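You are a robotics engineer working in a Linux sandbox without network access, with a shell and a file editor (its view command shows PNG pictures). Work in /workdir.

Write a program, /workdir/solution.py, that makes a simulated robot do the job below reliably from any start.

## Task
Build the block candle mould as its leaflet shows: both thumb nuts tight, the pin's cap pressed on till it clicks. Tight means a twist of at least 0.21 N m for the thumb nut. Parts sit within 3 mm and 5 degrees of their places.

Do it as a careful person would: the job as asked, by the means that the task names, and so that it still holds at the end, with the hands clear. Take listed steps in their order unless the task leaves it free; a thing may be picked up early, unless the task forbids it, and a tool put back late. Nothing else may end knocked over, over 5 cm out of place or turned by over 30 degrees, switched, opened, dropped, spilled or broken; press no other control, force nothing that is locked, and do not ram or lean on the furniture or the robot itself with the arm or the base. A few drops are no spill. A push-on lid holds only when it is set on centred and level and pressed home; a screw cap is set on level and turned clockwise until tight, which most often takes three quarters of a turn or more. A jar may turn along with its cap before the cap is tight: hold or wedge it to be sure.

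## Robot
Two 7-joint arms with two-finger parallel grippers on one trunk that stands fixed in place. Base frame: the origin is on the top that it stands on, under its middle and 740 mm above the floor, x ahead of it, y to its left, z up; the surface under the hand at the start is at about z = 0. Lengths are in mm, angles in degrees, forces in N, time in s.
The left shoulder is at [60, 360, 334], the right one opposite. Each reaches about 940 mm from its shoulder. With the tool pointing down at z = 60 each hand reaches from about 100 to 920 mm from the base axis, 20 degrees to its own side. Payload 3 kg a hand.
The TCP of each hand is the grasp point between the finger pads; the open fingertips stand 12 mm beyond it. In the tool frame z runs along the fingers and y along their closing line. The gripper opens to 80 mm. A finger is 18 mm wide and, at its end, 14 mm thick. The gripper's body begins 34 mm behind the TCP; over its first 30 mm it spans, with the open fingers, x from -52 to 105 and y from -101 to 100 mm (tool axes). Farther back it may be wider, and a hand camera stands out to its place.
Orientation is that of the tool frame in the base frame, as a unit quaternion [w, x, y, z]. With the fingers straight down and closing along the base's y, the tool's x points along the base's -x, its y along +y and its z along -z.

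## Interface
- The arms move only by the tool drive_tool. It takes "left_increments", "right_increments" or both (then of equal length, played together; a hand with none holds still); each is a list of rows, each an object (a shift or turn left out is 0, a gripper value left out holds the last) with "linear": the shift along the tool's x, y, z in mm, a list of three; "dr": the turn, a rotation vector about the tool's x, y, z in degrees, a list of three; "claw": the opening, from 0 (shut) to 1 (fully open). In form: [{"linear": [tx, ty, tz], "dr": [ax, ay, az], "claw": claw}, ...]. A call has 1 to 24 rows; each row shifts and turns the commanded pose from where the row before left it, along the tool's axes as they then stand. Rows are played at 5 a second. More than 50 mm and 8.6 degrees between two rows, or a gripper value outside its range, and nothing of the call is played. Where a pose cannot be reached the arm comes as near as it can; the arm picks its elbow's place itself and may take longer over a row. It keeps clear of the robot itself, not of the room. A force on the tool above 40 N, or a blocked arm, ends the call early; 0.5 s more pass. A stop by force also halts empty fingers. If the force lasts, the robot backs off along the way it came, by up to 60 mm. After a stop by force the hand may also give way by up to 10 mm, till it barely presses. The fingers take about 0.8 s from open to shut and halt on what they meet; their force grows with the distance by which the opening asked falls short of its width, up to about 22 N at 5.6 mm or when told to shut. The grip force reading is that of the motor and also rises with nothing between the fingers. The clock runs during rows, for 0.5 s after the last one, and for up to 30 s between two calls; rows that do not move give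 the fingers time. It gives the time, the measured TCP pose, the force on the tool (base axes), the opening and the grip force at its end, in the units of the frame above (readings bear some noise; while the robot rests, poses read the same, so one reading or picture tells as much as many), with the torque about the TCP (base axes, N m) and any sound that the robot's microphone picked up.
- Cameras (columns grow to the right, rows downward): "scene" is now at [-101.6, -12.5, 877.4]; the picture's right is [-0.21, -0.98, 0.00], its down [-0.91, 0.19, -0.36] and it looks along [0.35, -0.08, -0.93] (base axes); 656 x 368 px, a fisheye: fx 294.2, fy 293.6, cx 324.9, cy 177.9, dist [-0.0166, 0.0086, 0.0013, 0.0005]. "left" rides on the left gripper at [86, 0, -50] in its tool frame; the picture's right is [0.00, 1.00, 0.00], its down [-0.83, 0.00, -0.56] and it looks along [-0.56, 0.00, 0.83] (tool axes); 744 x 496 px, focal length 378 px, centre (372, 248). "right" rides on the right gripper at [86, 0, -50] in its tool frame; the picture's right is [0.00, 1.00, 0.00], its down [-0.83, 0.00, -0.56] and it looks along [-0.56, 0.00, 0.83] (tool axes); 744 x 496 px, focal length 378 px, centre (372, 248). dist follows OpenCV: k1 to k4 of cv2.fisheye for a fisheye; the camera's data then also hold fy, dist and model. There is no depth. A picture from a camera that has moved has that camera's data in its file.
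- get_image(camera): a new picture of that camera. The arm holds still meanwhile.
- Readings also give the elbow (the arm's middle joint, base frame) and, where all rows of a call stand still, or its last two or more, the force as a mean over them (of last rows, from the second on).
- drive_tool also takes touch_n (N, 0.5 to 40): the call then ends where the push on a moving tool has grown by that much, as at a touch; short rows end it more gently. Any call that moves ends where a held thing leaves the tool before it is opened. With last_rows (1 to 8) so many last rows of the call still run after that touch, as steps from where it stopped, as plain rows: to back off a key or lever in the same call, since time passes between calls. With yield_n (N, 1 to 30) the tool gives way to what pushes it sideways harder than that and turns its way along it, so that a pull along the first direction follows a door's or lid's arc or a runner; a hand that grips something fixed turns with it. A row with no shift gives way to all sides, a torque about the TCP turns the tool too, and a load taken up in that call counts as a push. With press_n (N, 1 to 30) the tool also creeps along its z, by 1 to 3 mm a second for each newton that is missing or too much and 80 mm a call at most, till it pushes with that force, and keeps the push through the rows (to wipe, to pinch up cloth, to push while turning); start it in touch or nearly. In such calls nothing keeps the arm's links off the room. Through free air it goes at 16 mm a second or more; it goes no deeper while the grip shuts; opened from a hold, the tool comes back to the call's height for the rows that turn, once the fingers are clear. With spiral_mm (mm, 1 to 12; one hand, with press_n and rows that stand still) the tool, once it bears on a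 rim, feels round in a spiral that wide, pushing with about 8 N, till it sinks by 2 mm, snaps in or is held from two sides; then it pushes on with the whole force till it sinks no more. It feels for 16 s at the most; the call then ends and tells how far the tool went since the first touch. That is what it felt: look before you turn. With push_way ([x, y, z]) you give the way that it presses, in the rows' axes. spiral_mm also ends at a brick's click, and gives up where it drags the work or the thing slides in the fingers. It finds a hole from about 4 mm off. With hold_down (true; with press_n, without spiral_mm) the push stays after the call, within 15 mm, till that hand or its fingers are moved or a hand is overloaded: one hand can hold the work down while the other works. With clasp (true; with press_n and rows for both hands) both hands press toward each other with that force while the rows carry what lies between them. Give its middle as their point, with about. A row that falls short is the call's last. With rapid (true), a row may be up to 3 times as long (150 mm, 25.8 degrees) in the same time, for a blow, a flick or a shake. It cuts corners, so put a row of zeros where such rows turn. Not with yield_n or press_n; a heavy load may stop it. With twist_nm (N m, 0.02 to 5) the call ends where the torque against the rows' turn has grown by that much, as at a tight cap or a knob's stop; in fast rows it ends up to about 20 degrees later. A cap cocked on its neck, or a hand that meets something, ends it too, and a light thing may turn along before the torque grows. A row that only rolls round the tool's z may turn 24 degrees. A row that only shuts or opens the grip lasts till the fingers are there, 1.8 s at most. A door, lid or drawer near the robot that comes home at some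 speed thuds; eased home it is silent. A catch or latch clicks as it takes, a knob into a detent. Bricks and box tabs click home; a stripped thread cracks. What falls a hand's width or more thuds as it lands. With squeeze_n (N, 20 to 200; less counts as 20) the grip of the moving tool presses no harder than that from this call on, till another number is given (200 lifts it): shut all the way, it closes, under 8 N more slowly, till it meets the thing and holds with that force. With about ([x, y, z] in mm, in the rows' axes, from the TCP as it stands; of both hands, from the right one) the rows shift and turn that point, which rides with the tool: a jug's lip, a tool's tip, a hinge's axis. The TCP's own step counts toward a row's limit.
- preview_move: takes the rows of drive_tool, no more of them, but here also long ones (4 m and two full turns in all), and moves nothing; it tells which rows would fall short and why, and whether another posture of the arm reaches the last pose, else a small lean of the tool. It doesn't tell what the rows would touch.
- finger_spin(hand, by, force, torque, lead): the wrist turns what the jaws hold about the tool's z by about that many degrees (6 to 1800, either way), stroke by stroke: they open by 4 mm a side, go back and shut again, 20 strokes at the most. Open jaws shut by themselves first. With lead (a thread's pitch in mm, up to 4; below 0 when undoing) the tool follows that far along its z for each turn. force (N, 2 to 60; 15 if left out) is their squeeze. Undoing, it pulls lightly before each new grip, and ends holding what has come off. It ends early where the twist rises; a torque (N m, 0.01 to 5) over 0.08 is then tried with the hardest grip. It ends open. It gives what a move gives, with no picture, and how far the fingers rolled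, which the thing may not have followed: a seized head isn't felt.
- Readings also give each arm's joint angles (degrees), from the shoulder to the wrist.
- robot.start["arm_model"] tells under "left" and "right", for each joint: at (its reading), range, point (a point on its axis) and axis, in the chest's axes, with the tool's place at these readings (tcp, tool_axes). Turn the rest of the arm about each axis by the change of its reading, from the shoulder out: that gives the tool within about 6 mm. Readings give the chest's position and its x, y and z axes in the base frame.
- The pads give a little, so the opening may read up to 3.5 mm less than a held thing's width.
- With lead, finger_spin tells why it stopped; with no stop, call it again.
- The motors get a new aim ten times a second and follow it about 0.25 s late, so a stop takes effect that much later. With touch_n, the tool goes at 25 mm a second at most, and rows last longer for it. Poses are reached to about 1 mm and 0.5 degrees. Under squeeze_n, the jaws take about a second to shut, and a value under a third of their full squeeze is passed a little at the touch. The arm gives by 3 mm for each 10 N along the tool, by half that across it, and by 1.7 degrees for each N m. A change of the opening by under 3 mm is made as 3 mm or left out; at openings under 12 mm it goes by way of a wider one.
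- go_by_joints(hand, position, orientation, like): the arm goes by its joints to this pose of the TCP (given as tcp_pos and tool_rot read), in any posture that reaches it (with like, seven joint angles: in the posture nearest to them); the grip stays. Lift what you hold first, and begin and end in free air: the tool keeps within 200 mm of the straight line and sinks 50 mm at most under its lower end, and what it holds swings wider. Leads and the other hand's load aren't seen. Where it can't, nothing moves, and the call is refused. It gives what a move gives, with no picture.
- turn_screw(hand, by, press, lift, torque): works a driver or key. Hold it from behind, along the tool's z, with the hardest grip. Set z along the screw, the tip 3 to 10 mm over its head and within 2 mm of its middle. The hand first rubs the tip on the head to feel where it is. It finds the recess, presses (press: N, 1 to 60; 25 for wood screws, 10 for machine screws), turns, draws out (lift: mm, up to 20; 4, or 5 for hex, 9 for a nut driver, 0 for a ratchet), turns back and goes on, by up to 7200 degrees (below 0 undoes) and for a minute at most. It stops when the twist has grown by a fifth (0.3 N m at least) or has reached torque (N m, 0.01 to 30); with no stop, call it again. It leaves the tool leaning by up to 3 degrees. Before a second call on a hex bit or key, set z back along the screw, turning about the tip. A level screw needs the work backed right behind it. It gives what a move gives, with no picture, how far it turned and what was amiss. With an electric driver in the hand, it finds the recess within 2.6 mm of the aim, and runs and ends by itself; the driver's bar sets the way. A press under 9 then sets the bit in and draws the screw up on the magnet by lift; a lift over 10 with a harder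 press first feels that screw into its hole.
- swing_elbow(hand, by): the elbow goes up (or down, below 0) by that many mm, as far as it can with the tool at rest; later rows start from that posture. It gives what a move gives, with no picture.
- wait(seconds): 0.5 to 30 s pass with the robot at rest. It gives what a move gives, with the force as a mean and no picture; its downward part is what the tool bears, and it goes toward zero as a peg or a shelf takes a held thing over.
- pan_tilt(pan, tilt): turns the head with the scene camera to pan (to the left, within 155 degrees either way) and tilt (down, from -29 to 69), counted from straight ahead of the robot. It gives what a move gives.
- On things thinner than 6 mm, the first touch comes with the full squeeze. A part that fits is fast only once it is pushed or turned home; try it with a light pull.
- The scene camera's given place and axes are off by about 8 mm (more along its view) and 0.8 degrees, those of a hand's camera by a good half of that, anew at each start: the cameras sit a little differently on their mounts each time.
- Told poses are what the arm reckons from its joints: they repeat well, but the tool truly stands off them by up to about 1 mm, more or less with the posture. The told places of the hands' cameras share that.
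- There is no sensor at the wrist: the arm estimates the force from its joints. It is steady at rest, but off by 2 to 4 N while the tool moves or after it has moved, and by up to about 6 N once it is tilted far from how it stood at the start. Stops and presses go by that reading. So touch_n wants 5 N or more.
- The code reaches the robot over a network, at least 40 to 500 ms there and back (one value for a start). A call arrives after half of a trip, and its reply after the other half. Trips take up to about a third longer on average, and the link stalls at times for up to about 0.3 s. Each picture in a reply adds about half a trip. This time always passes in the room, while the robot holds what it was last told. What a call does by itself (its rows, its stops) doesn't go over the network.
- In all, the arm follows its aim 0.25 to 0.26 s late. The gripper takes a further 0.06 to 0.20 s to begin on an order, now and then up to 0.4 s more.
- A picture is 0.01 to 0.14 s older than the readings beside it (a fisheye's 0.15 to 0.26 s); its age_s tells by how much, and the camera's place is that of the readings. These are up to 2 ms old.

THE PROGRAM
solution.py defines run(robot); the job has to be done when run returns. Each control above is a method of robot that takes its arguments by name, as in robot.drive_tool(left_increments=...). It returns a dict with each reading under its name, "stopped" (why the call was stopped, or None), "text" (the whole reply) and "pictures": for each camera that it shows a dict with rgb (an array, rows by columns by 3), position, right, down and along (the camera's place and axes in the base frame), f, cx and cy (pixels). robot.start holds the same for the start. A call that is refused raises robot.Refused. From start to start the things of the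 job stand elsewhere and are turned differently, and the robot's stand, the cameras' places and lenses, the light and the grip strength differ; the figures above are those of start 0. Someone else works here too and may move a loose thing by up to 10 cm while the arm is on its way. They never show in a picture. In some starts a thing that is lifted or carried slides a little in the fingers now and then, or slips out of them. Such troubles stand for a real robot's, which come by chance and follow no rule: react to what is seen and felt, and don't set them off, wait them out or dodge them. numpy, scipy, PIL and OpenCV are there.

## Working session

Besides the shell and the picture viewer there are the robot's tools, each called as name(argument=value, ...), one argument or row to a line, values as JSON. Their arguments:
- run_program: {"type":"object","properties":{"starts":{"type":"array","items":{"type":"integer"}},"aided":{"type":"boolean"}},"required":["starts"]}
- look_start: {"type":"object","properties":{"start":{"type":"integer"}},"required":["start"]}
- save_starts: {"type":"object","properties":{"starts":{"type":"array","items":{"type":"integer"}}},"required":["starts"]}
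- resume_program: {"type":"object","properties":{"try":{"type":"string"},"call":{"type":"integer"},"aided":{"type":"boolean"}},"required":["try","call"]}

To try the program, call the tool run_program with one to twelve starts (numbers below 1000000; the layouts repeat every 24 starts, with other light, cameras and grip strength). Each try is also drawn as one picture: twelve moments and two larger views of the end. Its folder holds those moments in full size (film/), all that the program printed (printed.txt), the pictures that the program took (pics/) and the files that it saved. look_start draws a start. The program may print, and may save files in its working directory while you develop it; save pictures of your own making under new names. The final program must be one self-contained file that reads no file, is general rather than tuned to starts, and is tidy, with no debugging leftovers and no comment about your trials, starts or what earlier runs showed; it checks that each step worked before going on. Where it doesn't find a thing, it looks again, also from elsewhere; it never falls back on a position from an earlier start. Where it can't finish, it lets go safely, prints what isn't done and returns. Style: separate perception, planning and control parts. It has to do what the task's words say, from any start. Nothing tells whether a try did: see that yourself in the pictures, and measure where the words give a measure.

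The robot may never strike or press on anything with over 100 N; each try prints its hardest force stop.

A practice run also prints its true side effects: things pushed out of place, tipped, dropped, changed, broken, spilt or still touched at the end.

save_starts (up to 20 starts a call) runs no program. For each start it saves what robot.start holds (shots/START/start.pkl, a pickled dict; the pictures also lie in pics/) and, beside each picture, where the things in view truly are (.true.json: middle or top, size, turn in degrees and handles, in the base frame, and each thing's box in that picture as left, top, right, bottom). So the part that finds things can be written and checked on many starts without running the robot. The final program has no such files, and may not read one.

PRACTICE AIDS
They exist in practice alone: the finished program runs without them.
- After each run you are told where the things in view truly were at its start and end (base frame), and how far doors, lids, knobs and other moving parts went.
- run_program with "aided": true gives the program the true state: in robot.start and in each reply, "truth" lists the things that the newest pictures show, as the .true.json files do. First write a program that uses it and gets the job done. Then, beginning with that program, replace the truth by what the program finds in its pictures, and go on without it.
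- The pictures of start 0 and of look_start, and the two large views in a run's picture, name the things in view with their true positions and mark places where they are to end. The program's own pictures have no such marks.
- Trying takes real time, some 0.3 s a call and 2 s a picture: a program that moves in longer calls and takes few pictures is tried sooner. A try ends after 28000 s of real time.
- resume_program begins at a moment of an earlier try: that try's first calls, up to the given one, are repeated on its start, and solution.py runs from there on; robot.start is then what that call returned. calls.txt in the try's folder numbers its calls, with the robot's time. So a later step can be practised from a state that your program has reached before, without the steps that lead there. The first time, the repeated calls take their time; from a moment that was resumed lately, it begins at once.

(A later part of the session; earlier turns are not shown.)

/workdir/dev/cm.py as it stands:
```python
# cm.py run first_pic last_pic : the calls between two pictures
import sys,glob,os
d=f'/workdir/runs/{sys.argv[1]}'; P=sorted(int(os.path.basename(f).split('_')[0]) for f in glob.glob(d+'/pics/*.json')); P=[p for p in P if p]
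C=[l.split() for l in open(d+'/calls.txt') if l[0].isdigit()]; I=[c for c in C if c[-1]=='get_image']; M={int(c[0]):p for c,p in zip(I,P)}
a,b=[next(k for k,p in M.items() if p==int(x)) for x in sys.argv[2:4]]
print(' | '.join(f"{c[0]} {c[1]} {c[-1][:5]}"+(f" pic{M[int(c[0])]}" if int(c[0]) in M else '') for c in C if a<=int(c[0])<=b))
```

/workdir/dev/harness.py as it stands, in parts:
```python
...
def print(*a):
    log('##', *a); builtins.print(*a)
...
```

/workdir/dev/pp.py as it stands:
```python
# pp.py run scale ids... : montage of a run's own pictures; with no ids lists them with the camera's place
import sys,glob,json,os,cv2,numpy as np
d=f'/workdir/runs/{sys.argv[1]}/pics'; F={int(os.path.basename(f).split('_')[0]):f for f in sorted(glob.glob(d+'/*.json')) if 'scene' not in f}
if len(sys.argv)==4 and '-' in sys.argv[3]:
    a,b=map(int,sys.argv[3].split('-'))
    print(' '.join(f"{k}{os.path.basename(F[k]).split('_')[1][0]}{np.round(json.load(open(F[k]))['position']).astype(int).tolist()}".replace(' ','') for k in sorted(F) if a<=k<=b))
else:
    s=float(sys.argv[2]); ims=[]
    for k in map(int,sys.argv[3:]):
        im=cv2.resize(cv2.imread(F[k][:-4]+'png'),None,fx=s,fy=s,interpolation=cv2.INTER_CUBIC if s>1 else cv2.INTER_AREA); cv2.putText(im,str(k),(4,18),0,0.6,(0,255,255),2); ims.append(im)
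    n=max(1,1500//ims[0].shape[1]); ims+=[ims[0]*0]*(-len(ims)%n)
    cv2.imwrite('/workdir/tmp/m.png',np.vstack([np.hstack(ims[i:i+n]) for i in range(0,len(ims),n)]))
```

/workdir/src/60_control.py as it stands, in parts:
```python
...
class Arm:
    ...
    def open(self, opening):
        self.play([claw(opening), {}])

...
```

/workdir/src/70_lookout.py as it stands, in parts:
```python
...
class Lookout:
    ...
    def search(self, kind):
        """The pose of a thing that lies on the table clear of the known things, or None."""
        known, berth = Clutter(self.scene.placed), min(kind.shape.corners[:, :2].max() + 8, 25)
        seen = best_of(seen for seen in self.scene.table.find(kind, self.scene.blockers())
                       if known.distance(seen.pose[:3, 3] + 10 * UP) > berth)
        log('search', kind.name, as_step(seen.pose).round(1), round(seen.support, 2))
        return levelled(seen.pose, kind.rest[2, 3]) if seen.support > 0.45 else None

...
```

View /workdir/tmp/m.png

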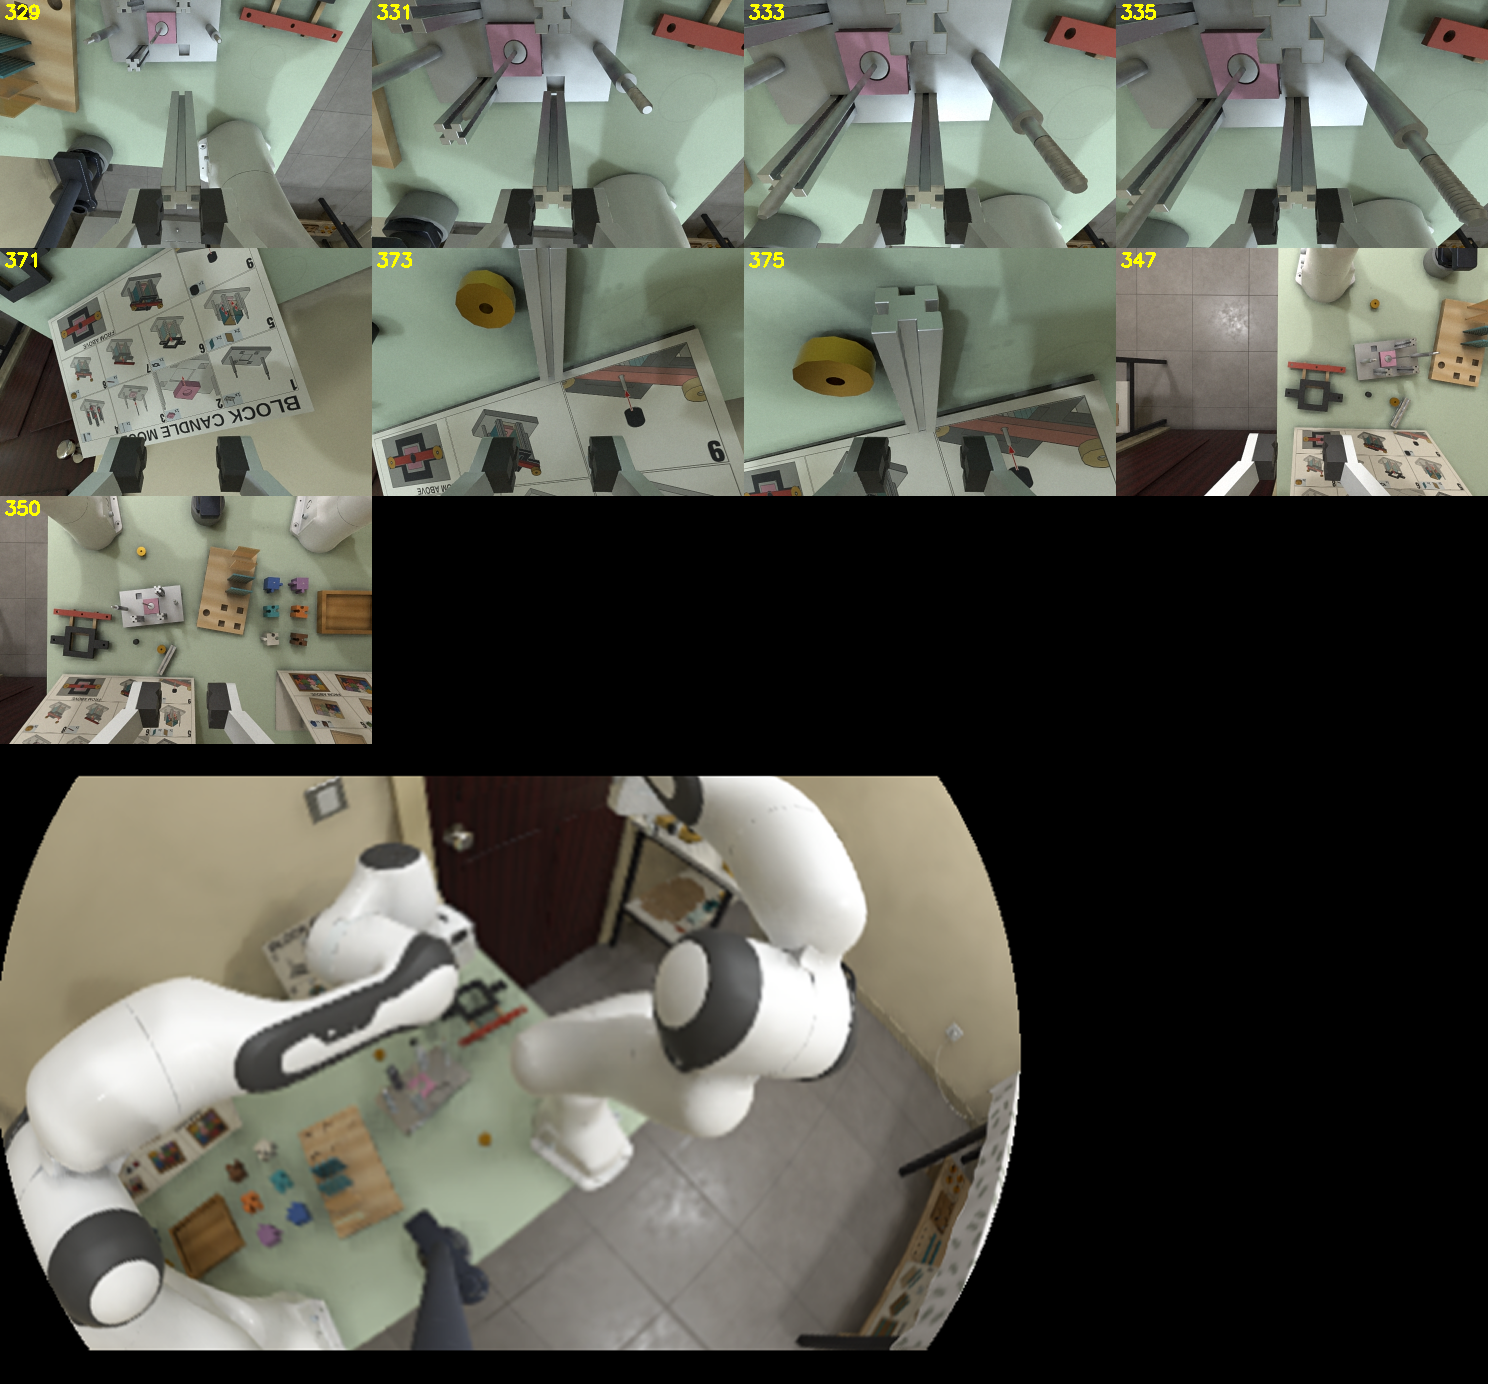

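```bash
cd /workdir && cat > solution.py <<'E'
import numpy as np
def run(robot):
    s=robot.start
    print(s['text'])
    r=robot.wait(seconds=0.5); print(r['text'])
    p=robot.get_image(camera='left')
    for t in p.get('truth',[]):
        if 'post' in str(t.get('name')) or 'base' in str(t.get('name')): print(t)
    p=robot.get_image(camera='scene')
    for t in p.get('truth',[]):
        if 'post' in str(t.get('name')) or 'base' in str(t.get('name')): print(t)
E
ls runs | tail -3
```

```text
043_start90
043_start91
044_start86
```

resume_program(
  try="043_start88",
  call=298,
  aided=true,
)

```text
start 88: the program ran to its end; ended at 465 s after 3 calls; force stops 0; side effects: bm post3 is still touched; picture: runs/045_start88/film.png
truly, at the start (base frame, mm): mould base middle [309.0, -168.0, 69.0], turned -83.0 degrees; corner post middle [368.0, 99.0, 55.0], turned -99.0 degrees; corner post middle [360.0, 50.0, 55.0], turned -99.0 degrees; corner post middle [319.0, 107.0, 55.0], turned -99.0 degrees; corner post middle [310.0, 58.0, 55.0], turned -99.0 degrees; fluted mould wall middle [265.0, 90.0, 48.0], turned -99.0 degrees; fluted mould wall middle [228.0, 97.0, 48.0], turned -99.0 degrees; smooth mould wall middle [190.0, 103.0, 48.0], turned -99.0 degrees; smooth mould wall middle [153.0, 109.0, 48.0], turned -99.0 degrees; top frame middle [424.0, -393.0, 17.0], turned -95.0 degrees; centring bar middle [337.0, -385.0, 16.0], turned -95.0 degrees; thumb nut middle [444.0, -137.0, 7.0], turned -71.0 degrees; thumb nut middle [137.0, -204.0, 7.0], turned -50.0 degrees; mould leaflet middle [627.0, -244.0, 133.0], turned -91.0 degrees; frame rest middle [398.0, -391.0, 6.0], turned -95.0 degrees; light switch rocker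 middle [785.0, -300.0, 453.0], turned to 7.0 degrees (shut -7.0, open 7.0)
truly, at the end (base frame, mm): mould base middle [309.0, -168.0, 69.0], turned -83.0 degrees; mould pad middle [309.0, -168.0, 24.0], turned -173.0 degrees; wick pin middle [309.0, -168.0, 85.0], turned 31.0 degrees; corner post middle [269.0, -137.0, 57.0], turned 97.0 degrees; corner post middle [341.0, -129.0, 57.0], turned 7.0 degrees; corner post middle [278.0, -209.0, 57.0], turned -173.0 degrees; corner post middle [349.0, -200.0, 57.0], turned 7.0 degrees; fluted mould wall middle [265.0, 90.0, 48.0], turned -99.0 degrees; fluted mould wall middle [228.0, 97.0, 48.0], turned -99.0 degrees; smooth mould wall middle [190.0, 103.0, 48.0], turned -99.0 degrees; smooth mould wall middle [153.0, 109.0, 48.0], turned -99.0 degrees; top frame middle [424.0, -393.0, 17.0], turned -95.0 degrees; centring bar middle [337.0, -385.0, 16.0], turned -95.0 degrees; thumb nut middle [137.0, -204.0, 7.0], turned -50.0 degrees; frame rest middle [398.0, -391.0, 6.0], turned -95.0 degrees; parts block middle [257.0, 65.0, 9.0], turned -99.0 degrees
truly, parts that move: light switch rocker turns from -7 (shut) to 7 (open) degrees: 7 at the start, 7 to 7 on the way, 7 at the end
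, 126.0, -20.4, 95.2, -11.6]
right_elbow: [-102.9, -350.0, 617.1]
left joints allow a turn about the tool's z of: [140.0, -240.0]
chest position: [-0.1, 0.3, 333.8]
chest axes: [[1.0, 0.0, 0.0002], [0.0, 1.0, -0.0001], [-0.0002, 0.0001, 1.0]]
head pan, tilt: [-39.9, 60.1]
clock: 464.3
left_tcp_pos: [277.8, -209.2, 116.8]
left_tool_rot: [0.005, 0.998, 0.06, -0.001]
left_wrist_force: [-2.4, 2.0, 16.5]
left_mean force: [-2.65, 2.1, 16.6]
left_ft_torque: [0.1, -0.05, -0.06]
left_gripper_width: 17.3
left_finger_force: 35.8
left_joint angles: [67.6, 27.6, 1.4, 114.7, -0.5, 37.2, -103.9]
left_elbow: [142.0, 156.0, 576.1]
right_tcp_pos: [227.0, -669.6, 500.6]
right_tool_rot: [-0.028, 0.246, 0.969, -0.005]
right_wrist_force: [-0.7, -0.5, 1.3]
right_mean force: [-0.68, -0.5, 1.34]
right_ft_torque: [0.0, 0.0, -0.06]
right_gripper_width: 26.0
right_finger_force: 0.0
right_joint angles: [-17.4, -42.2, -28.3, 126.0, -20.4, 95.2, -11.6]
right_elbow: [-102.9, -350.0, 617.1]
chest position: [-0.1, 0.3, 333.8]
chest axes: [[1.0, 0.0, 0.0002], [0.0, 1.0, -0.0001], [-0.0002, 0.0001, 1.0]]
head pan, tilt: [-39.9, 60.1]
{'name': 'mould base', 'centre': [309.0, -168.0, 69.0], 'size': [190.0, 112.0, 138.0], 'yaw': -83.0, 'tilt': 0, 'foot_top_z': [0.0, 138.0]}
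{'name': 'corner post', 'centre': [269.0, -137.0, 57.0], 'size': [18.0, 18.0, 100.0], 'yaw': 97.0, 'tilt': 0, 'foot_top_z': [7.0, 107.0]}
{'name': 'corner post', 'centre': [341.0, -129.0, 57.0], 'size': [18.0, 18.0, 100.0], 'yaw': 7.0, 'tilt': 0, 'foot_top_z': [7.0, 107.0]}
{'name': 'corner post', 'centre': [278.0, -209.0, 57.0], 'size': [18.0, 18.0, 100.0], 'yaw': -173.0, 'tilt': 1, 'foot_top_z': [7.0, 107.0]}
{'name': 'corner post', 'centre': [349.0, -200.0, 57.0], 'size': [18.0, 18.0, 100.0], 'yaw': 7.0, 'tilt': 0, 'foot_top_z': [7.0, 107.0]}
{'name': 'mould base', 'centre': [309.0, -168.0, 69.0], 'size': [190.0, 112.0, 138.0], 'yaw': -83.0, 'tilt': 0, 'foot_top_z': [0.0, 138.0]}
{'name': 'corner post', 'centre': [269.0, -137.0, 57.0], 'size': [18.0, 18.0, 100.0], 'yaw': 97.0, 'tilt': 0, 'foot_top_z': [7.0, 107.0]}
{'name': 'corner post', 'centre': [341.0, -129.0, 57.0], 'size': [18.0, 18.0, 100.0], 'yaw': 7.0, 'tilt': 0, 'foot_top_z': [7.0, 107.0]}
{'name': 'corner post', 'centre': [278.0, -209.0, 57.0], 'size': [18.0, 18.0, 100.0], 'yaw': -173.0, 'tilt': 1, 'foot_top_z': [7.0, 107.0]}
{'name': 'corner post', 'centre': [349.0, -200.0, 57.0], 'size': [18.0, 18.0, 100.0], 'yaw': 7.0, 'tilt': 0, 'foot_top_z': [7.0, 107.0]}
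```

```bash
cd /workdir && python3 dev/pp.py 043_start88 0.66 317 324 329 335 206 217 && python3 dev/cm.py 043_start88 313 329
```

```text
275 427.7 get_i pic313 | 276 431.8 drive | 277 431.9 get_i pic315 | 278 434.4 drive | 279 434.5 get_i pic317 | 280 437.6 drive | 281 438.9 drive | 282 440.7 drive | 283 442.4 drive | 284 445.0 drive | 285 445.1 get_i pic324 | 286 447.4 go_by | 287 449.5 go_by | 288 450.3 drive | 289 450.3 previ | 290 450.4 get_i pic329
```

View /workdir/tmp/m.png

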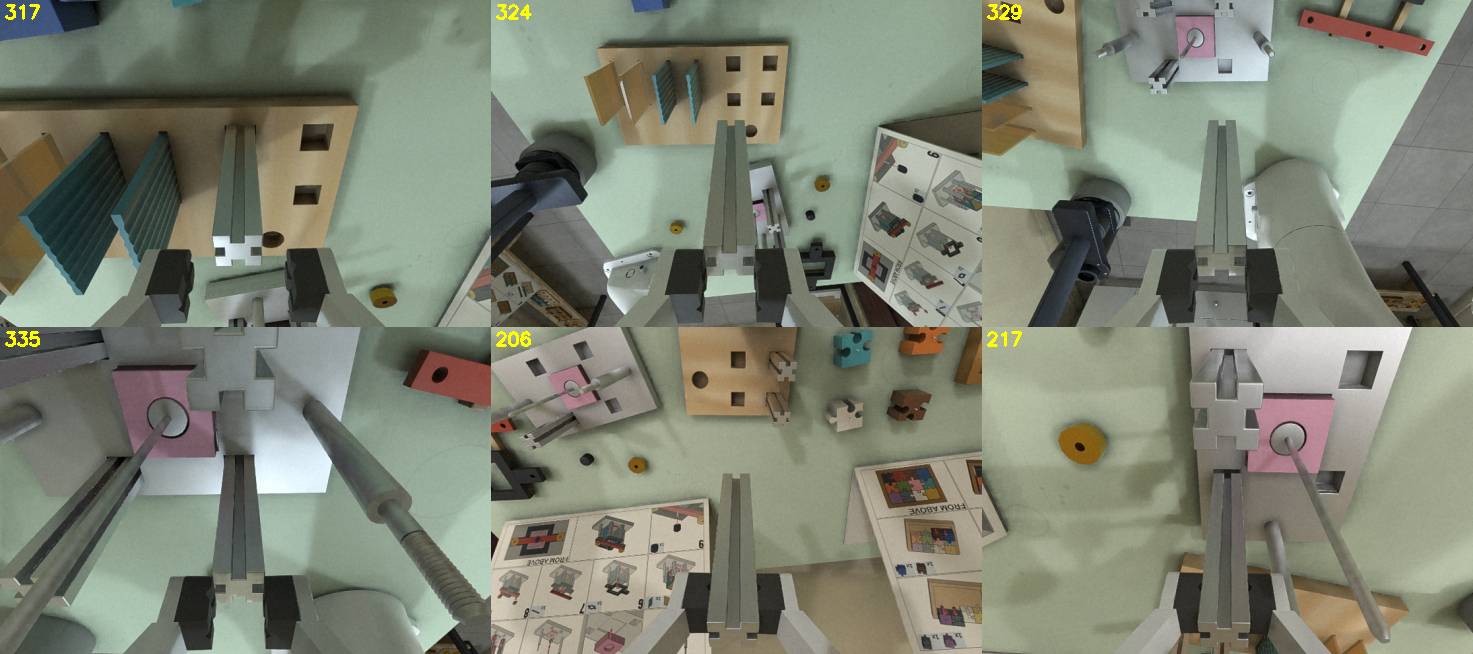

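```bash
cd /workdir && python3 dev/pp.py 043_start73 1 280-470; python3 - <<'E'
import glob,re,numpy as np
for f in sorted(glob.glob('/workdir/runs/0[34]*/log.txt')):
    cur=None
    for l in open(f):
        if l.startswith('MOVE '):
            m=re.match(r'MOVE (.*) (left|right) at .* lean (\d+)',l); cur=(m[1],m[3])
        if 'SLID' in l:
            v=np.array([float(x) for x in re.search(r'\[(.*)\]',l)[1].split()])
            if int(f.split('/')[3][:3])>=37: print(f.split('/')[3],cur,v[[0,2,4]].round(1),end=' ; ')
E
```

```text
284r[349,-502,137] 286r[348,-500,275] 294r[410,-78,381] 297r[410,-78,210] 299r[411,-78,170] 305r[410,-78,381] 309r[499,-473,381] 311r[498,-474,218] 314r[496,-469,176] 316r[496,-470,167] 331r[347,-430,600] 335r[346,-60,600] 341r[371,-352,382] 343r[371,-352,217] 345r[370,-352,175] 347r[371,-353,167] 361r[347,-430,601] 364r[347,-60,600] 370r[374,-473,381] 372r[375,-473,218] 374r[376,-474,175] 376r[374,-475,167] 389r[347,-430,600] 392r[347,-60,601] 398r[496,-470,381] 401r[497,-470,216] 403r[496,-470,176] 405r[496,-471,166] 417r[347,-431,600] 420r[347,-60,601] 427r[496,-470,381] 429r[496,-469,216] 431r[496,-470,176] 433r[496,-471,167] 445r[347,-430,600] 448r[347,-60,600] 455r[497,-470,381] 457r[497,-470,216] 459r[498,-472,178] 469r[347,-431,600]
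037_start28 ('nut', '51') [-0.6 -0.2  5.7] ; 037_start28 ('pad', '30') [ 0.8 -0.8  1.2] ; 037_start28 ('post', '0') [-1.  -0.1  0.2] ; 037_start28 ('post', '0') [-0.  -0.2  0.4] ; 037_start28 ('post', '12') [-0.6  0.2 -0.4] ; 037_start28 ('fluted wall', '25') [ 0.6 -3.1  0.8] ; 037_start28 ('smooth wall', '25') [-1.5  0.6  0. ] ; 037_start28 ('smooth wall', '38') [-1.7  1.   0.6] ; 037_start28 ('nut', '12') [ 0.4 -0.7  0.4] ; 037_start28 ('cap', '12') [ 0.4 -1.  -0. ] ; 037_start31 ('pad', '30') [ 0.2 -0.   0.8] ; 037_start31 ('post', '0') [-0.3  0.3 -0.5] ; 037_start31 ('post', '0') [-1.3  0.7  0.8] ; 037_start31 ('post', '0') [-0.9  0.3  0.7] ; 037_start31 ('post', '0') [-0.   0.1 -0.5] ; 037_start31 ('fluted wall', '12') [-1.2  3.6 -0.3] ; 037_start31 ('smooth wall', '0') [-0.2  0.3  1.8] ; 037_start31 ('smooth wall', '0') [-0.7  0.3  0.2] ; 037_start31 ('frame', '0') [ 0.1  0.1 -2. ] ; 037_start31 ('nut', '12') [-0.6  1.8 -1.8] ; 037_start31 ('nut', '10') [-0.1  0.  -0.6] ; 037_start31 ('nut', '10') [0.5 2.7 2.9] ; 037_start31 ('cap', '0') [ 0.2 -0.  -3.5] ; 037_start31 ('cap', '0') [ 0.2 -0.3 -0.3] ; 037_start34 ('pad', '30') [0.5 0.2 0.5] ; 037_start34 ('post', '0') [-0.2 -0.2 -0.3] ; 037_start34 ('post', '0') [1.2 6.9 2.4] ; 037_start34 ('fluted wall', '0') [-0.3  2.6 -0.1] ; 037_start34 ('fluted wall', '12') [-0.3 -2.4  0.2] ; 037_start34 ('fluted wall', '11') [ 0.   2.3 -0.6] ; 037_start34 ('smooth wall', '12') [-1.2  0.6  0.4] ; 037_start34 ('smooth wall', '0') [-1.3  0.8  1.9] ; 037_start34 ('frame', '0') [ 1.   2.  -3.4] ; 037_start34 ('bar', '0') [-1.9  1.4  0.5] ; 037_start34 ('cap', '12') [-0.1  0.8 -0.4] ; 037_start44 ('pad', '30') [ 0.4 -0.8  2.5] ; 037_start44 ('pad', '27') [ 0.1  0.1 -0.6] ; 037_start44 ('pad', '27') [ 0.2 -0.1 -0.2] ; 037_start44 ('pad',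 '27') [ 0.  -0.   0.2] ; 037_start44 ('post', '25') [-1.7  0.8  0. ] ; 037_start44 ('post', '0') [-1.3  0.8  0.5] ; 037_start44 ('post', '0') [-1.5 -0.2  0.4] ; 037_start44 ('fluted wall', '91') [-0.3 -0.2 -0.6] ; 037_start44 ('smooth wall', '25') [-4.4  6.2 -3. ] ; 037_start44 ('smooth wall', '12') [-1.1  2.9  0.5] ; 037_start44 ('bar', '0') [ 0.6  0.8 -6.6] ; 037_start44 ('nut', '0') [-0.6 -0.6  0. ] ; 038_start48 ('pad', '30') [ 0.3 -0.4  0.7] ; 038_start48 ('pin', '0') [-2.8  0.7  1. ] ; 038_start48 ('post', '0') [-1.3  0.8  0.2] ; 038_start48 ('post', '0') [-1.   0.6 -0.1] ; 038_start48 ('fluted wall', '0') [-0.2  0.   0.6] ; 038_start48 ('smooth wall', '12') [-1.1  0.5  0.4] ; 038_start48 ('smooth wall', '0') [-1.   0.3  0.9] ; 038_start48 ('frame', '0') [ 0.3 -0.9 -0.2] ; 038_start48 ('nut', '12') [ 0.6 -0.8 -0.2] ; 038_start50 ('pad', '30') [ 0.6 -0.6  1.2] ; 038_start50 ('post', '0') [-0.5 -0.1 -0.4] ; 038_start50 ('post', '0') [-1.   0.3  0.1] ; 038_start50 ('post', '0') [ 0.6 -0.6 -0.6] ; 038_start50 ('post', '0') [-1.7  0.7  0.9] ; 038_start50 ('post', '0') [-1.1  0.4  0.6] ; 038_start50 ('fluted wall', '0') [-0.3  3.4 -0.1] ; 038_start50 ('smooth wall', '0') [-0.2  0.2  0.7] ; 038_start50 ('smooth wall', '0') [-1.1  1.2  2.2] ; 038_start50 ('bar', '0') [-0.4  1.5  1.5] ; 038_start50 ('nut', '12') [-0.1 -0.3  0.7] ; 038_start50 ('nut', '12') [ 0.7 -0.4 -0.1] ; 038_start50 ('nut', '12') [-0.8  0.5 -0.6] ; 038_start56 ('pad', '30') [ 0.2 -0.8  0.4] ; 038_start56 ('post', '0') [-1.2  0.5  0. ] ; 038_start56 ('post', '0') [-1.2  0.4  0.4] ; 038_start56 ('fluted wall', '0') [-0.4  0.4 -0.3] ; 038_start56 ('smooth wall', '0') [-1.3  1.3  1.8] ; 038_start56 ('smooth wall', '12') [-1.6  1.1  1.1] ; 038_start56 ('bar', '0') [ 0.   0.2 -0.3] ; 038_start56 ('bar', '0')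 [ 0.1 -0.3  0.5] ; 038_start57 ('pad', '30') [-0.  -0.2  0.8] ; 038_start57 ('pin', '69') [-0.9  0.9  2.4] ; 038_start57 ('pin', '67') [ 1.3 -0.5  2.3] ; 038_start57 ('pin', '67') [-3.3  1.7  0.6] ; 038_start57 ('post', '0') [0.5 6.7 1.2] ; 038_start57 ('post', '0') [-1.6  7.4 -5.9] ; 038_start57 ('post', '0') [-0.9  0.1  0.2] ; 038_start57 ('post', '0') [-1.  -0.2  0.5] ; 038_start57 ('fluted wall', '0') [-0.8 -1.5  0.6] ; 038_start57 ('fluted wall', '0') [ 0.3  4.9 -0.6] ; 038_start57 ('smooth wall', '0') [-1.2  0.5 -0. ] ; 038_start57 ('smooth wall', '0') [-0.6  0.6  1.3] ; 038_start57 ('frame', '0') [ 0.7 -0.4  0.1] ; 038_start57 ('frame', '0') [-0.6  0.8 -4.4] ; 038_start57 ('frame', '0') [ 0.4  0.4 -4.8] ; 038_start57 ('nut', '0') [ 0.4 -0.6  0.2] ; 038_start57 ('cap', '12') [-1.1  0.5 -0.2] ; 038_start60 ('pad', '30') [-0.7 -0.1  1.6] ; 038_start60 ('pad', '30') [ 1.2  0.4 -4.9] ; 038_start60 ('post', '0') [-3.5  6.6  3.7] ; 038_start60 ('post', '0') [ 2.3  4.5 -3. ] ; 038_start60 ('post', '0') [ 0.2 -0.2 -0.5] ; 038_start60 ('fluted wall', '0') [-0.6 -1.7  0.8] ; 038_start60 ('smooth wall', '0') [-1.   3.4  0.2] ; 038_start60 ('smooth wall', '0') [-0.4  7.1  0.3] ; 038_start60 ('frame', '0') [-0.8 -0.1 -0. ] ; 038_start60 ('frame', '0') [-0.3  1.4 -4. ] ; 038_start60 ('frame', '0') [ 0.2 -0.1 -3.7] ; 038_start60 ('frame', '8') [ 0.4  0.8 -2.5] ; 038_start60 ('nut', '25') [ 0.5 -0.7 -0.4] ; 038_start60 ('nut', '0') [ 0.3 -0.  -0.9] ; 038_start66 ('pin', '0') [-0.6 -0.  -0.1] ; 038_start66 ('post', '0') [-0.2 -0.   0.5] ; 038_start66 ('fluted wall', '0') [-0.6 -1.5  0.6] ; 038_start66 ('smooth wall', '0') [-1.   0.6  1.5] ; 038_start66 ('smooth wall', '0') [-1.   0.5 -0.1] ; 038_start66 ('bar', '0') [-0.5  0.8 -0.1] ; 038_start66 ('bar', '0') [ 1.1 -0.7  0.8] ; 038_start66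 ('nut', '38') [ 0.2 -0.3  0.4] ; 038_start69 ('pad', '30') [ 0.  -0.4  0.6] ; 038_start69 ('pin', '12') [-0.9  0.   0.2] ; 038_start69 ('post', '25') [-0.4  0.2 -0.4] ; 038_start69 ('post', '0') [-0.7  0.2 -0.1] ; 038_start69 ('post', '0') [-1.8  0.8  0. ] ; 038_start69 ('fluted wall', '12') [-1.8  4.   0.5] ; 038_start69 ('fluted wall', '25') [-3.   6.4 -0.3] ; 038_start69 ('smooth wall', '25') [-1.2  0.6  0.3] ; 038_start69 ('smooth wall', '0') [-0.9  0.3  0.9] ; 038_start69 ('frame', '0') [-0.5  0.5 -1.7] ; 038_start69 ('bar', '0') [-0.3  0.2  0.5] ; 038_start69 ('nut', '0') [1.1 2.7 1. ] ; 038_start69 ('cap', '12') [ 1.3 -0.6 -0.7] ; 039_start13 ('pad', '136') [-4.   0.8 -4.8] ; 039_start18 ('pad', '30') [ 0.7 -0.4  0.2] ; 040_start1 ('pad', '30') [ 0.9  0.7 -3.8] ; 040_start1 ('post', '0') [-0.7  0.4 -0.5] ; 040_start1 ('post', '12') [-1.2  0.5 -0.2] ; 040_start1 ('smooth wall', '25') [-0.8  0.9  0.2] ; 040_start1 ('smooth wall', '38') [-1.   1.   0.5] ; 040_start1 ('bar', '0') [-1.2  1.1  0.4] ; 040_start1 ('nut', '0') [ 1.1 -1.4 -0.1] ; 040_start1 ('nut', '25') [ 0.6 -1.1  0.6] ; 040_start10 ('pad', '46') [  2.5   1.1 -18.6] ; 040_start10 ('pad', '30') [ 2.7 -1.5 -0.2] ; 040_start10 ('pad', '30') [-2.2  1.   1.8] ; 040_start10 ('pin', '0') [-1.3  0.2  0.5] ; 040_start10 ('post', '0') [-0.2  0.2 -0.4] ; 040_start10 ('post', '0') [-1.   0.3  0.6] ; 040_start10 ('post', '0') [-0.8  0.4 -0.2] ; 040_start10 ('fluted wall', '0') [-0.1 -0.5 -0.1] ; 040_start10 ('fluted wall', '25') [-0.4  0.7 -0.4] ; 040_start10 ('fluted wall', '25') [ 0.2 -0.3 -0. ] ; 040_start10 ('smooth wall', '12') [-1.6  0.6  0.3] ; 040_start10 ('smooth wall', '0') [-1.2  0.5  1.6] ; 040_start10 ('frame', '0') [-0.6  0.2  0.2] ; 040_start10 ('nut', '12') [-0.7 -0.1  0.2] ; 040_start15 ('pad', '50')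 [ 0.5 -1.   1.6] ; 040_start15 ('pad', '50') [-0.4  0.6 -2.3] ; 040_start15 ('post', '0') [ 0.2 -1.   0.2] ; 040_start15 ('post', '12') [-1.5  0.8 -0.2] ; 040_start15 ('post', '12') [-0.6  0.2 -0.2] ; 040_start15 ('smooth wall', '12') [-0.8  0.2  0.9] ; 040_start15 ('smooth wall', '25') [-0.4  0.1  0.6] ; 040_start15 ('bar', '0') [-0.2 -0.5 -0.4] ; 040_start15 ('nut', '0') [ 0.2 -0.6  0.1] ; 040_start20 ('nut', '0') [-0.3 -0.4 -0.1] ; 040_start20 ('pad', '30') [ 0.7 -0.2 -0.4] ; 040_start20 ('post', '12') [-0.  -0.1 -0.5] ; 040_start20 ('post', '0') [-0.7  0.3 -0.1] ; 040_start20 ('fluted wall', '12') [-0.5  2.3 -0.6] ; 040_start20 ('fluted wall', '25') [-3.   7.  -0.2] ; 040_start20 ('smooth wall', '25') [-1.2  0.9  0.4] ; 040_start20 ('smooth wall', '12') [-1.6  1.2  0.2] ; 040_start20 ('bar', '0') [-0.4 -0.4  0.1] ; 040_start20 ('bar', '0') [-0.6  0.6  3.8] ; 040_start20 ('nut', '0') [-0.2  0.2  0.6] ; 040_start22 ('pad', '30') [ 0.9 -0.1  0.2] ; 040_start22 ('pad', '50') [ 2.1 -0.1 -4.8] ; 040_start22 ('post', '0') [-0.8 -0.  -0.1] ; 040_start22 ('post', '12') [ 0.5 -0.2  0.2] ; 040_start22 ('fluted wall', '0') [-0.3 11.   0.3] ; 040_start22 ('smooth wall', '0') [-1.   0.5  0.7] ; 040_start22 ('smooth wall', '12') [0.1 0.1 0.5] ; 040_start22 ('frame', '0') [-0.1 -0.7  0.2] ; 040_start22 ('nut', '0') [ 0.3 -0.3 -0.5] ; 040_start22 ('nut', '66') [ 0.3 -0.2 -3.6] ; 040_start22 ('nut', '70') [ 0.5  2.7 -1.1] ; 040_start23 ('post', '0') [-1.3  0.6 -0. ] ; 040_start23 ('post', '0') [ 1.2 -0.5 -0.7] ; 040_start23 ('post', '0') [ 0.1 -0.3 -0.5] ; 040_start23 ('post', '0') [-1.   8.   2.7] ; 040_start23 ('post', '2') [-0.   6.4 -2.1] ; 040_start23 ('fluted wall', '0') [-1.   0.5 -0.5] ; 040_start23 ('fluted wall', '0') [-0.9 -1.6  1.3] ; 040_start23 ('fluted wall', '0') [-0.8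 -0.6  0.2] ; 040_start23 ('fluted wall', '0') [ 0.4  0.9 -0.4] ; 040_start23 ('smooth wall', '0') [-1.1  0.6  1.5] ; 040_start23 ('smooth wall', '0') [-0.4  0.   0.5] ; 040_start23 ('smooth wall', '0') [-1.2  1.  -0.1] ; 040_start23 ('frame', '0') [-0.8  0.5  0.1] ; 040_start23 ('bar', '0') [-0.3  0.4  0.8] ; 040_start23 ('nut', '12') [-0.2 -0.3  0.6] ; 040_start23 ('nut', '12') [-0.   0.  -0.2] ; 040_start23 ('cap', '12') [-1.   0.8 -0.4] ; 040_start3 ('post', '0') [-0.4 -0.1  1.7] ; 040_start3 ('post', '0') [ 0.3 -0.4 -1.1] ; 040_start3 ('post', '0') [-0.4 -0.   0.7] ; 040_start3 ('fluted wall', '0') [ 0.3 -0.2 -0.4] ; 040_start3 ('fluted wall', '0') [-0.4 -1.6  1. ] ; 040_start3 ('smooth wall', '0') [-1.3  0.6  1. ] ; 040_start3 ('frame', '0') [ 0.1 -1.  -0.6] ; 040_start3 ('nut', '70') [ 0.1 -0.4 -0.2] ; 040_start3 ('nut', '0') [-0.8  0.7 -0.7] ; 040_start4 ('pad', '30') [ 0.6 -0.1  2.4] ; 040_start4 ('pad', '28') [ 0.3  0.1 -1.5] ; 040_start4 ('post', '0') [-1.5  0.7  0.6] ; 040_start4 ('post', '0') [-1.8  1.1  0.6] ; 040_start4 ('post', '0') [-1.1  0.6  0.1] ; 040_start5 ('pad', '30') [ 0.1 -0.4  1. ] ; 040_start5 ('post', '12') [-1.7  0.6  0. ] ; 040_start5 ('fluted wall', '0') [-1.1 -1.7  1. ] ; 040_start5 ('fluted wall', '0') [-0.2 -0.4  0.3] ; 040_start6 ('pad', '30') [ 0.6 -0.4  1. ] ; 040_start6 ('post', '0') [-0.1  9.1 -1.9] ; 040_start6 ('post', '0') [-1.6  1.4 -1.5] ; 040_start6 ('post', '0') [-0.1 -0.   0.5] ; 040_start6 ('post', '0') [-1.1  0.3 -0.2] ; 040_start6 ('fluted wall', '0') [-0.  -0.5 -0.1] ; 040_start6 ('smooth wall', '0') [-1.5 -0.   1.2] ; 040_start6 ('smooth wall', '0') [-0.9  0.6  1.3] ; 040_start7 ('pad', '15') [-0.6 -0.1  0.1] ; 040_start7 ('pad', '30') [-0.5  0.3  0.9] ; 040_start7 ('pin', '12') [-2.4  1.   0.7] ; 040_start7 ('post', '0')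 [-1.6  0.6 -0. ] ; 040_start7 ('fluted wall', '0') [-0.4 -0.2 -0.4] ; 040_start7 ('fluted wall', '12') [-0.8  0.2 -0.1] ; 040_start7 ('smooth wall', '0') [-0.2  0.1  1. ] ; 040_start7 ('smooth wall', '0') [-1.2  0.7  0. ] ; 040_start7 ('frame', '0') [ 0.2 -0.2  0.5] ; 040_start7 ('frame', '0') [-0.1  2.8 -3.8] ; 040_start7 ('bar', '0') [-0.7  0.9  2. ] ; 040_start7 ('nut', '38') [-1.3  0.6 -0.4] ; 040_start7 ('cap', '0') [ 1.1 -1.7  2.3] ; 040_start8 ('pad', '30') [ 0.8 -0.   0.3] ; 040_start8 ('pin', '0') [ 2.1  9.3 -0.6] ; 040_start8 ('pin', '1') [ 1.1  2.1 -0.7] ; 040_start8 ('pin', '1') [-3.1  3.6  0.8] ; 040_start8 ('post', '0') [-1.   0.5  0.5] ; 040_start8 ('post', '0') [-0.8  0.5  0.4] ; 040_start8 ('post', '0') [-0.6  0.5 -0.1] ; 040_start8 ('fluted wall', '0') [-0.2 -0.5 -0.3] ; 040_start8 ('fluted wall', '12') [-0.3 -0.5  0.2] ; 040_start8 ('smooth wall', '0') [-2.1  1.6  2.1] ; 040_start8 ('nut', '90') [-0.  -0.2  0.6] ; 040_start8 ('cap', '23') [-0.   1.5  0.2] ; 040_start8 ('cap', '23') [-1.3 -0.2  3.4] ; 040_start8 ('cap', '23') [-0.5  0.8 -1. ] ; 041_start0 ('pad', '0') [-0.2 -0.3  0.8] ; 041_start0 ('pad', '30') [ 0.2 -0.9  1.9] ; 041_start0 ('pin', '0') [-3.4  0.8  1.6] ; 041_start0 ('post', '0') [-0.2 -0.  -0.4] ; 041_start0 ('post', '12') [-2.1  0.8  0.4] ; 041_start0 ('fluted wall', '0') [-0.6 -1.6  0.8] ; 041_start11 ('pad', '30') [ 0.7 -1.4  2.2] ; 041_start11 ('pad', '50') [ 1.4 -1.3  0.8] ; 041_start11 ('pad', '50') [-0.5  0.7 -1.4] ; 041_start11 ('pin', '0') [-3.8  2.3  1.2] ; 041_start11 ('post', '33') [-0.9  0.1 -0.2] ; 041_start11 ('post', '0') [-2.   0.4  0.3] ; 041_start13 ('pad', '30') [ 0.5 -0.2  0.2] ; 041_start13 ('pin', '0') [-3.9  1.3  1.6] ; 041_start14 ('pin', '0') [-2.7  1.   0.8] ; 041_start14 ('pin', '1') [-3.1  1.7  1.3] ; 041_start14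 ('post', '0') [-0.4 -0.1 -0.4] ; 041_start14 ('post', '0') [-0.7  0.3  0.3] ; 041_start16 ('pad', '15') [ 2.3 -1.6 -4.2] ; 041_start16 ('pad', '30') [-0.1 -0.4  1.2] ; 041_start16 ('pad', '30') [ 0.6 -0.2 -0.8] ; 041_start16 ('post', '0') [-0.3 -0.  -0.3] ; 041_start17 ('pad', '134') [ 0.2 -0.4  1.3] ; 041_start18 ('pad', '30') [ 1.8 -0.3  1. ] ; 041_start18 ('pin', '0') [ 0.2 -0.4 -0.8] ; 041_start18 ('post', '0') [-1.7  0.8 -0.5] ; 041_start18 ('post', '0') [-0.8 -0.1 -0.1] ; 041_start2 ('pad', '30') [ 0.6 -0.6  0.3] ; 041_start2 ('pad', '30') [-0.1  0.1  0.7] ; 041_start2 ('pad', '30') [ 0.1 -0.1  0.2] ; 041_start2 ('pad', '30') [-0.1  0.1 -0.7] ; 041_start2 ('post', '0') [-1.2  0.5  0.2] ; 041_start2 ('post', '0') [-0.5 -0.3 -0.1] ; 041_start2 ('post', '0') [-0.2 -0.1 -0.6] ; 041_start20 ('pin', '99') [-1.4  0.8  1.7] ; 041_start20 ('pin', '47') [ 2.  -0.2 -1.3] ; 041_start20 ('pin', '47') [-1.2  1.9  1.1] ; 041_start20 ('post', '136') [-1.6  0.7 -0.2] ; 041_start20 ('post', '137') [ 0.7  0.9 -1.6] ; 041_start20 ('post', '137') [2.4 2.  2.4] ; 041_start20 ('post', '0') [-1.1  0.5 -0.1] ; 041_start20 ('post', '12') [-0.8 -0.1 -0.2] ; 041_start20 ('fluted wall', '25') [-3.1  6.9  0.3] ; 041_start20 ('smooth wall', '25') [-2.   0.9  0.6] ; 041_start20 ('smooth wall', '12') [-1.9  0.9  0.4] ; 041_start4 ('pad', '30') [ 0.1 -0.3  0.8] ; 041_start4 ('post', '0') [-1.1  0.8  0.3] ; 041_start4 ('post', '0') [-1.1  0.8  0.1] ; 041_start4 ('post', '0') [-0.9 -0.1 -0.3] ; 042_start12 None [-0.6  0.2 -0.2] ; 042_start12 ('post', '114') [-1.6  0.4 -0.4] ; 042_start12 ('post', '114') [-1.4  0.9  0.1] ; 042_start19 None [-0.9  0.8 -0. ] ; 042_start19 ('smooth wall', '115') [-1.6  0.9 -0. ] ; 042_start9 None [-1.1  1.  -0.3] ; 
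```

```bash
cd /workdir && cat dev/harness.py 2>/dev/null || ls dev; cat dev/mk.py; cat dev/world.py; ls runs | tr '\n' ' ' | tail -c 1500; df -h /workdir | tail -1
```

```text
# ---- dev harness ----
import pickle, base64, time, traceback, builtins, zlib
np.set_printoptions(linewidth=200, suppress=True, precision=2)
_LOG = open('log.txt', 'w'); _EV = []; _N = [RESUME_CALL]
KINDS = {k.name: k for k in (BASE, RACK, REST, LEAFLET, PAD, PIN, POST, FLUTED_WALL, SMOOTH_WALL, FRAME, BAR, NUT, CAP)}
def log(*a):
    builtins.print(*a, file=_LOG, flush=True)
def print(*a):
    log('##', *a); builtins.print(*a)
_call = Link.call
class DevStop(Exception): pass
_T0 = time.time(); DEV_LIMIT = 7000
def _logged(self, name, **kw):
    if time.time() - _T0 > DEV_LIMIT: raise DevStop('dev time limit')
    try:
        r = _call(self, name, **kw)
    except Trouble as t:
        log('REFUSED', name, kw, t); raise
    _N[0] += 1
    side = kw.get('hand') or kw.get('camera') or ('left' if 'left_increments' in kw else 'right')
    if 'clock' in r:
        rows = kw.get(side + '_increments', [])
        opts = {k: v for k, v in kw.items() if 'increments' not in k and k not in ('position', 'orientation', 'like', 'hand')}
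        T = tool_pose(r, side); tilt = as_step(T @ FINGERS_DOWN)
        log(_N[0], f"{r['clock']:.0f}s", name[:5], side[0], len(rows), opts or '', 'p', np.array(r[side + '_tcp_pos']), 'z', T[:2, 2].round(3), 'F', np.array(r[side + '_wrist_force']), 'M', np.array(r[side + '_ft_torque']),
            'w', r[side + '_gripper_width'], np.round(r[side + '_joint angles']).astype(int) if len(rows) > 6 or name[0] == 'g' else '', r['stopped'] or '', ' | '.join(l for l in r['text'].split('\n') if not l.startswith(('left_', 'right_', 'clock', 'chest', 'head', 'truth', 'stops so far', 'stopped', 'left joints', 'right joints')))[:400])
    elif name == 'get_image':
        log(_N[0], 'image', side)
    else:
        log(_N[0], name, r['text'][:200])
    _TRUTH.extend((_N[0], t) for t in r.get('truth', []))
    return r
_TRUTH = []
Link.call = _logged
_init = View.__init__
def _numbered(v, *a):
    _init(v, *a); v.number = _N[0]
    cv2.imwrite(f'v{v.number}.png', v.rgb[:, :, ::-1].astype(np.uint8))
View.__init__ = _numbered
_track = track
def track(views, shape, pose, slack, blockers, pivot=None):
    seen = _track(views, shape, pose, slack, blockers, pivot)
    name = next((k.name for k in KINDS.values() if k.shape is shape), '?')
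    log('   track', len(_EV), name, [v.number for v in views], 'd', as_step(inverse(pose) @ seen.pose).round(2), 'z', round(seen.pose[2, 3], 1), 'sup', round(seen.support, 2), seen.points)
    _EV.append(dict(name=name, views=[(v.number, (v.focal, *(v.centre + 0.5)), v.tool, v.mount, v.opening) for v in views], prior=pose, slack=slack, pivot=pivot, pose=seen.pose, support=seen.support, blockers=list(blockers), fronts=[v.in_front for v in views]))
    return seen
def checkpoint(b, tag):
    things = b.scene.things
    if b.grip or b.pilot.route or b.upset: return
    if isinstance(tag, Seat):
        if not tag.part: return
        tag = ('t' if tag.fast else '') + str(b.seats.index(tag))
    st = dict(things=[(t.kind.name, t.place, None if t.on is None else things.index(t.on)) for t in things],
              arms={s: (a.mount, a.calibrated) for s, a in b.arms.items()}, working=b.pilot.working.side, start=b._start, call=_N[0],
              room=b.scene.table._room.astype(np.uint8), strangers=b.scene.strangers.astype(np.int16),
              seats=[(things.index(s.part) if s.part else None, s.fast) for s in b.seats])
    pickle.dump(st, open(f'cp_{tag}.pkl', 'wb')); log('=== checkpoint', tag, 'call', _N[0])
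def run(robot):
    st = pickle.loads(zlib.decompress(base64.b64decode(RESUME))) if RESUME else None
    start = st['start'] if st else {k: v for k, v in robot.start.items()}
    b = Builder(robot, start)
    b._start = {k: v for k, v in start.items() if k not in ('pictures', 'truth')}
    b._start['pictures'] = {c: {k: v for k, v in p.items() if k != 'rgb'} for c, p in start['pictures'].items()}
    t0 = time.process_time()
    try:
        if st:
            if 'clock' not in robot.start: b.link.call('wait', seconds=0.5)
            b.scene.things = [Thing(KINDS[n], p) for n, p, _ in st['things']]
            for t, (_, _, on) in zip(b.scene.things, st['things']): t.on = None if on is None else b.scene.things[on]
            for s, (m, c) in st['arms'].items(): b.arms[s].mount, b.arms[s].calibrated = m, c
            b.pilot.working = b.arms[st['working']]
            b.scene.table = Table.__new__(Table); b.scene.table._room = st['room'].astype(float)
            b.scene.strangers = st.get('strangers', b.scene.strangers).astype(float)
            base = b.scene.all_of(BASE)[0]; b.seats = leaflet_steps(base)
            for seat, (k, tight) in zip(b.seats, st.get('seats', [])): seat.part, seat.fast = None if k is None else b.scene.things[k], tight
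            if 'seats' not in st:
                for seat in b.seats: seat.part = next((t for t in b.scene.all_of(seat.kind) if t.on is base and apart(t.pose, seat.pose) < 8), None)
            for seat in b.seats:
                if seat.part and seat.kind is PIN: seat.part.put(seat.pose, base)
        try:
            dev_main(b, st)
        except (Impasse, Trouble) as reason:
            print(f'Giving up: {reason}.')
        b.wind_up()
    except Exception:
        log(traceback.format_exc()); print(traceback.format_exc()[-400:])
    finally:
        pickle.dump(dict(ev=_EV, truth=_TRUTH), open('events.pkl', 'wb')); log('cpu', round(time.process_time() - t0), 'wall', round(time.time() - _T0), 'clock', round(b.link.readings['clock']))
"""mk.py main_file [run_dir checkpoint_tag] : builds a dev solution.py"""
import sys,glob,pickle,base64,zlib
src=''.join(open(f).read() for f in sorted(glob.glob('/workdir/src/*.py')))
res,call='',0
if len(sys.argv)>2:
    raw=open(f'{sys.argv[2]}/cp_{sys.argv[3]}.pkl','rb').read(); res=base64.b64encode(zlib.compress(raw)).decode(); call=pickle.loads(raw)['call']; print('resume',sys.argv[2].split('/')[-1],'call',call)
open('/workdir/solution.py','w').write(src+f'\n\nRESUME={res!r}\nRESUME_CALL={call}\n'+open('/workdir/dev/harness.py').read()+open(sys.argv[1]).read())
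exec(open('/workdir/dev/env.py').read())
LL=pickle.load(open('/workdir/dev/layouts.pkl','rb'))
def world(s):
    L=LL[s]; S=Scene(); st=pickle.load(open(f'/workdir/shots/{s}/start.pkl','rb'))
    M={h:ArmModel(st['arm_model'][h],np.array(st['chest position'])) for h in('left','right')}
    for n,k in {'mould base':BASE,'top frame':FRAME,'centring bar':BAR,'mould pad':PAD,'thumb nut':NUT,'pin cap':CAP}.items():
        for e in L[n]: S.things.append(Thing(k,upright(*e[:2],0,e[3])@k.rest))
    for e in L['mould leaflet']+L.get('puzzle leaflet',[(L['mould leaflet'][0][0],L['mould leaflet'][0][1]+560,0,-90)]): S.things.append(Thing(LEAFLET,upright(*e[:2],0,e[3])@shift(y=-96)@LEAFLET.rest))
    P=np.array(L['corner post']); rack=Thing(RACK,upright(*P[:,:2].mean(0),0,P[0,3])@shift(26.5,-78.5)); S.things.append(rack)
    for i,sl in enumerate(rack_slots(rack)):
        if i<5 or i in(5,7,10,12): S.things.append(Thing(sl.kind,sl.place,rack))
    S.table=Table([mkview(pickle.load(open(rundir(s)+f'/{o}.pkl','rb'))[0]) for o in('o1','o2')])
    return S,Planner(S,M)
def pitch_of(hold): return round(np.degrees(np.arcsin(np.clip(-hold.pose[2,0],-1,1))))
KINDS = {k.name: k for k in (BASE, RACK, REST, LEAFLET, PAD, PIN, POST, FLUTED_WALL, SMOOTH_WALL, FRAME, BAR, NUT, CAP)}
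def fromcp(d,tag):
    st=pickle.load(open(sorted(glob.glob(f'/workdir/runs/{d}*'))[0]+f'/cp_{tag}.pkl','rb')); S=Scene(); s0=st['start']
    S.things=[Thing(KINDS[n],p) for n,p,_ in st['things']]
    for t,(_,_,on) in zip(S.things,st['things']): t.on=None if on is None else S.things[on]
    S.table=Table.__new__(Table); S.table._room=st['room'].astype(float)
    return S,Planner(S,{h:ArmModel(s0['arm_model'][h],np.array(s0['chest position'])) for h in('left','right')})
002_start1 004_start0 005_start0 006_start8 007_start2 008_start0 009_start0 009_start1 009_start2 009_start3 010_start10 010_start11 010_start12 010_start13 010_start4 010_start5 010_start6 010_start7 010_start8 010_start9 011_start14 011_start15 011_start16 011_start17 011_start18 011_start19 011_start20 011_start21 011_start22 011_start23 012_start2 012_start8 013_start2 014_start2 015_start2 016_start2 017_start2 018_start2 019_start2 020_start2 021_start2 022_start2 023_start2 024_start2 025_start2 026_start2 027_start2 028_start2 029_start2 030_start2 031_start2 032_start2 033_start24 033_start25 033_start27 033_start29 034_start26 034_start31 034_start32 034_start34 034_start36 034_start37 034_start44 034_start46 035_start0 035_start3 035_start7 036_start44 037_start28 037_start31 037_start34 037_start44 038_start48 038_start50 038_start56 038_start57 038_start60 038_start63 038_start66 038_start69 039_start13 039_start15 039_start18 039_start6 039_start8 040_start1 040_start10 040_start15 040_start20 040_start22 040_start23 040_start3 040_start4 040_start5 040_start6 040_start7 040_start8 041_start0 041_start11 041_start13 041_start14 041_start16 041_start17 041_start18 041_start19 041_start2 041_start20 041_start4 041_start9 042_start12 042_start19 042_start2 042_start9 043_start72 043_start73 043_start74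 043_start75 043_start76 043_start83 043_start85 043_start86 043_start88 043_start89 043_start90 043_start91 044_start86 045_start88 /dev/vda        252G   12G   70G  15% /
```

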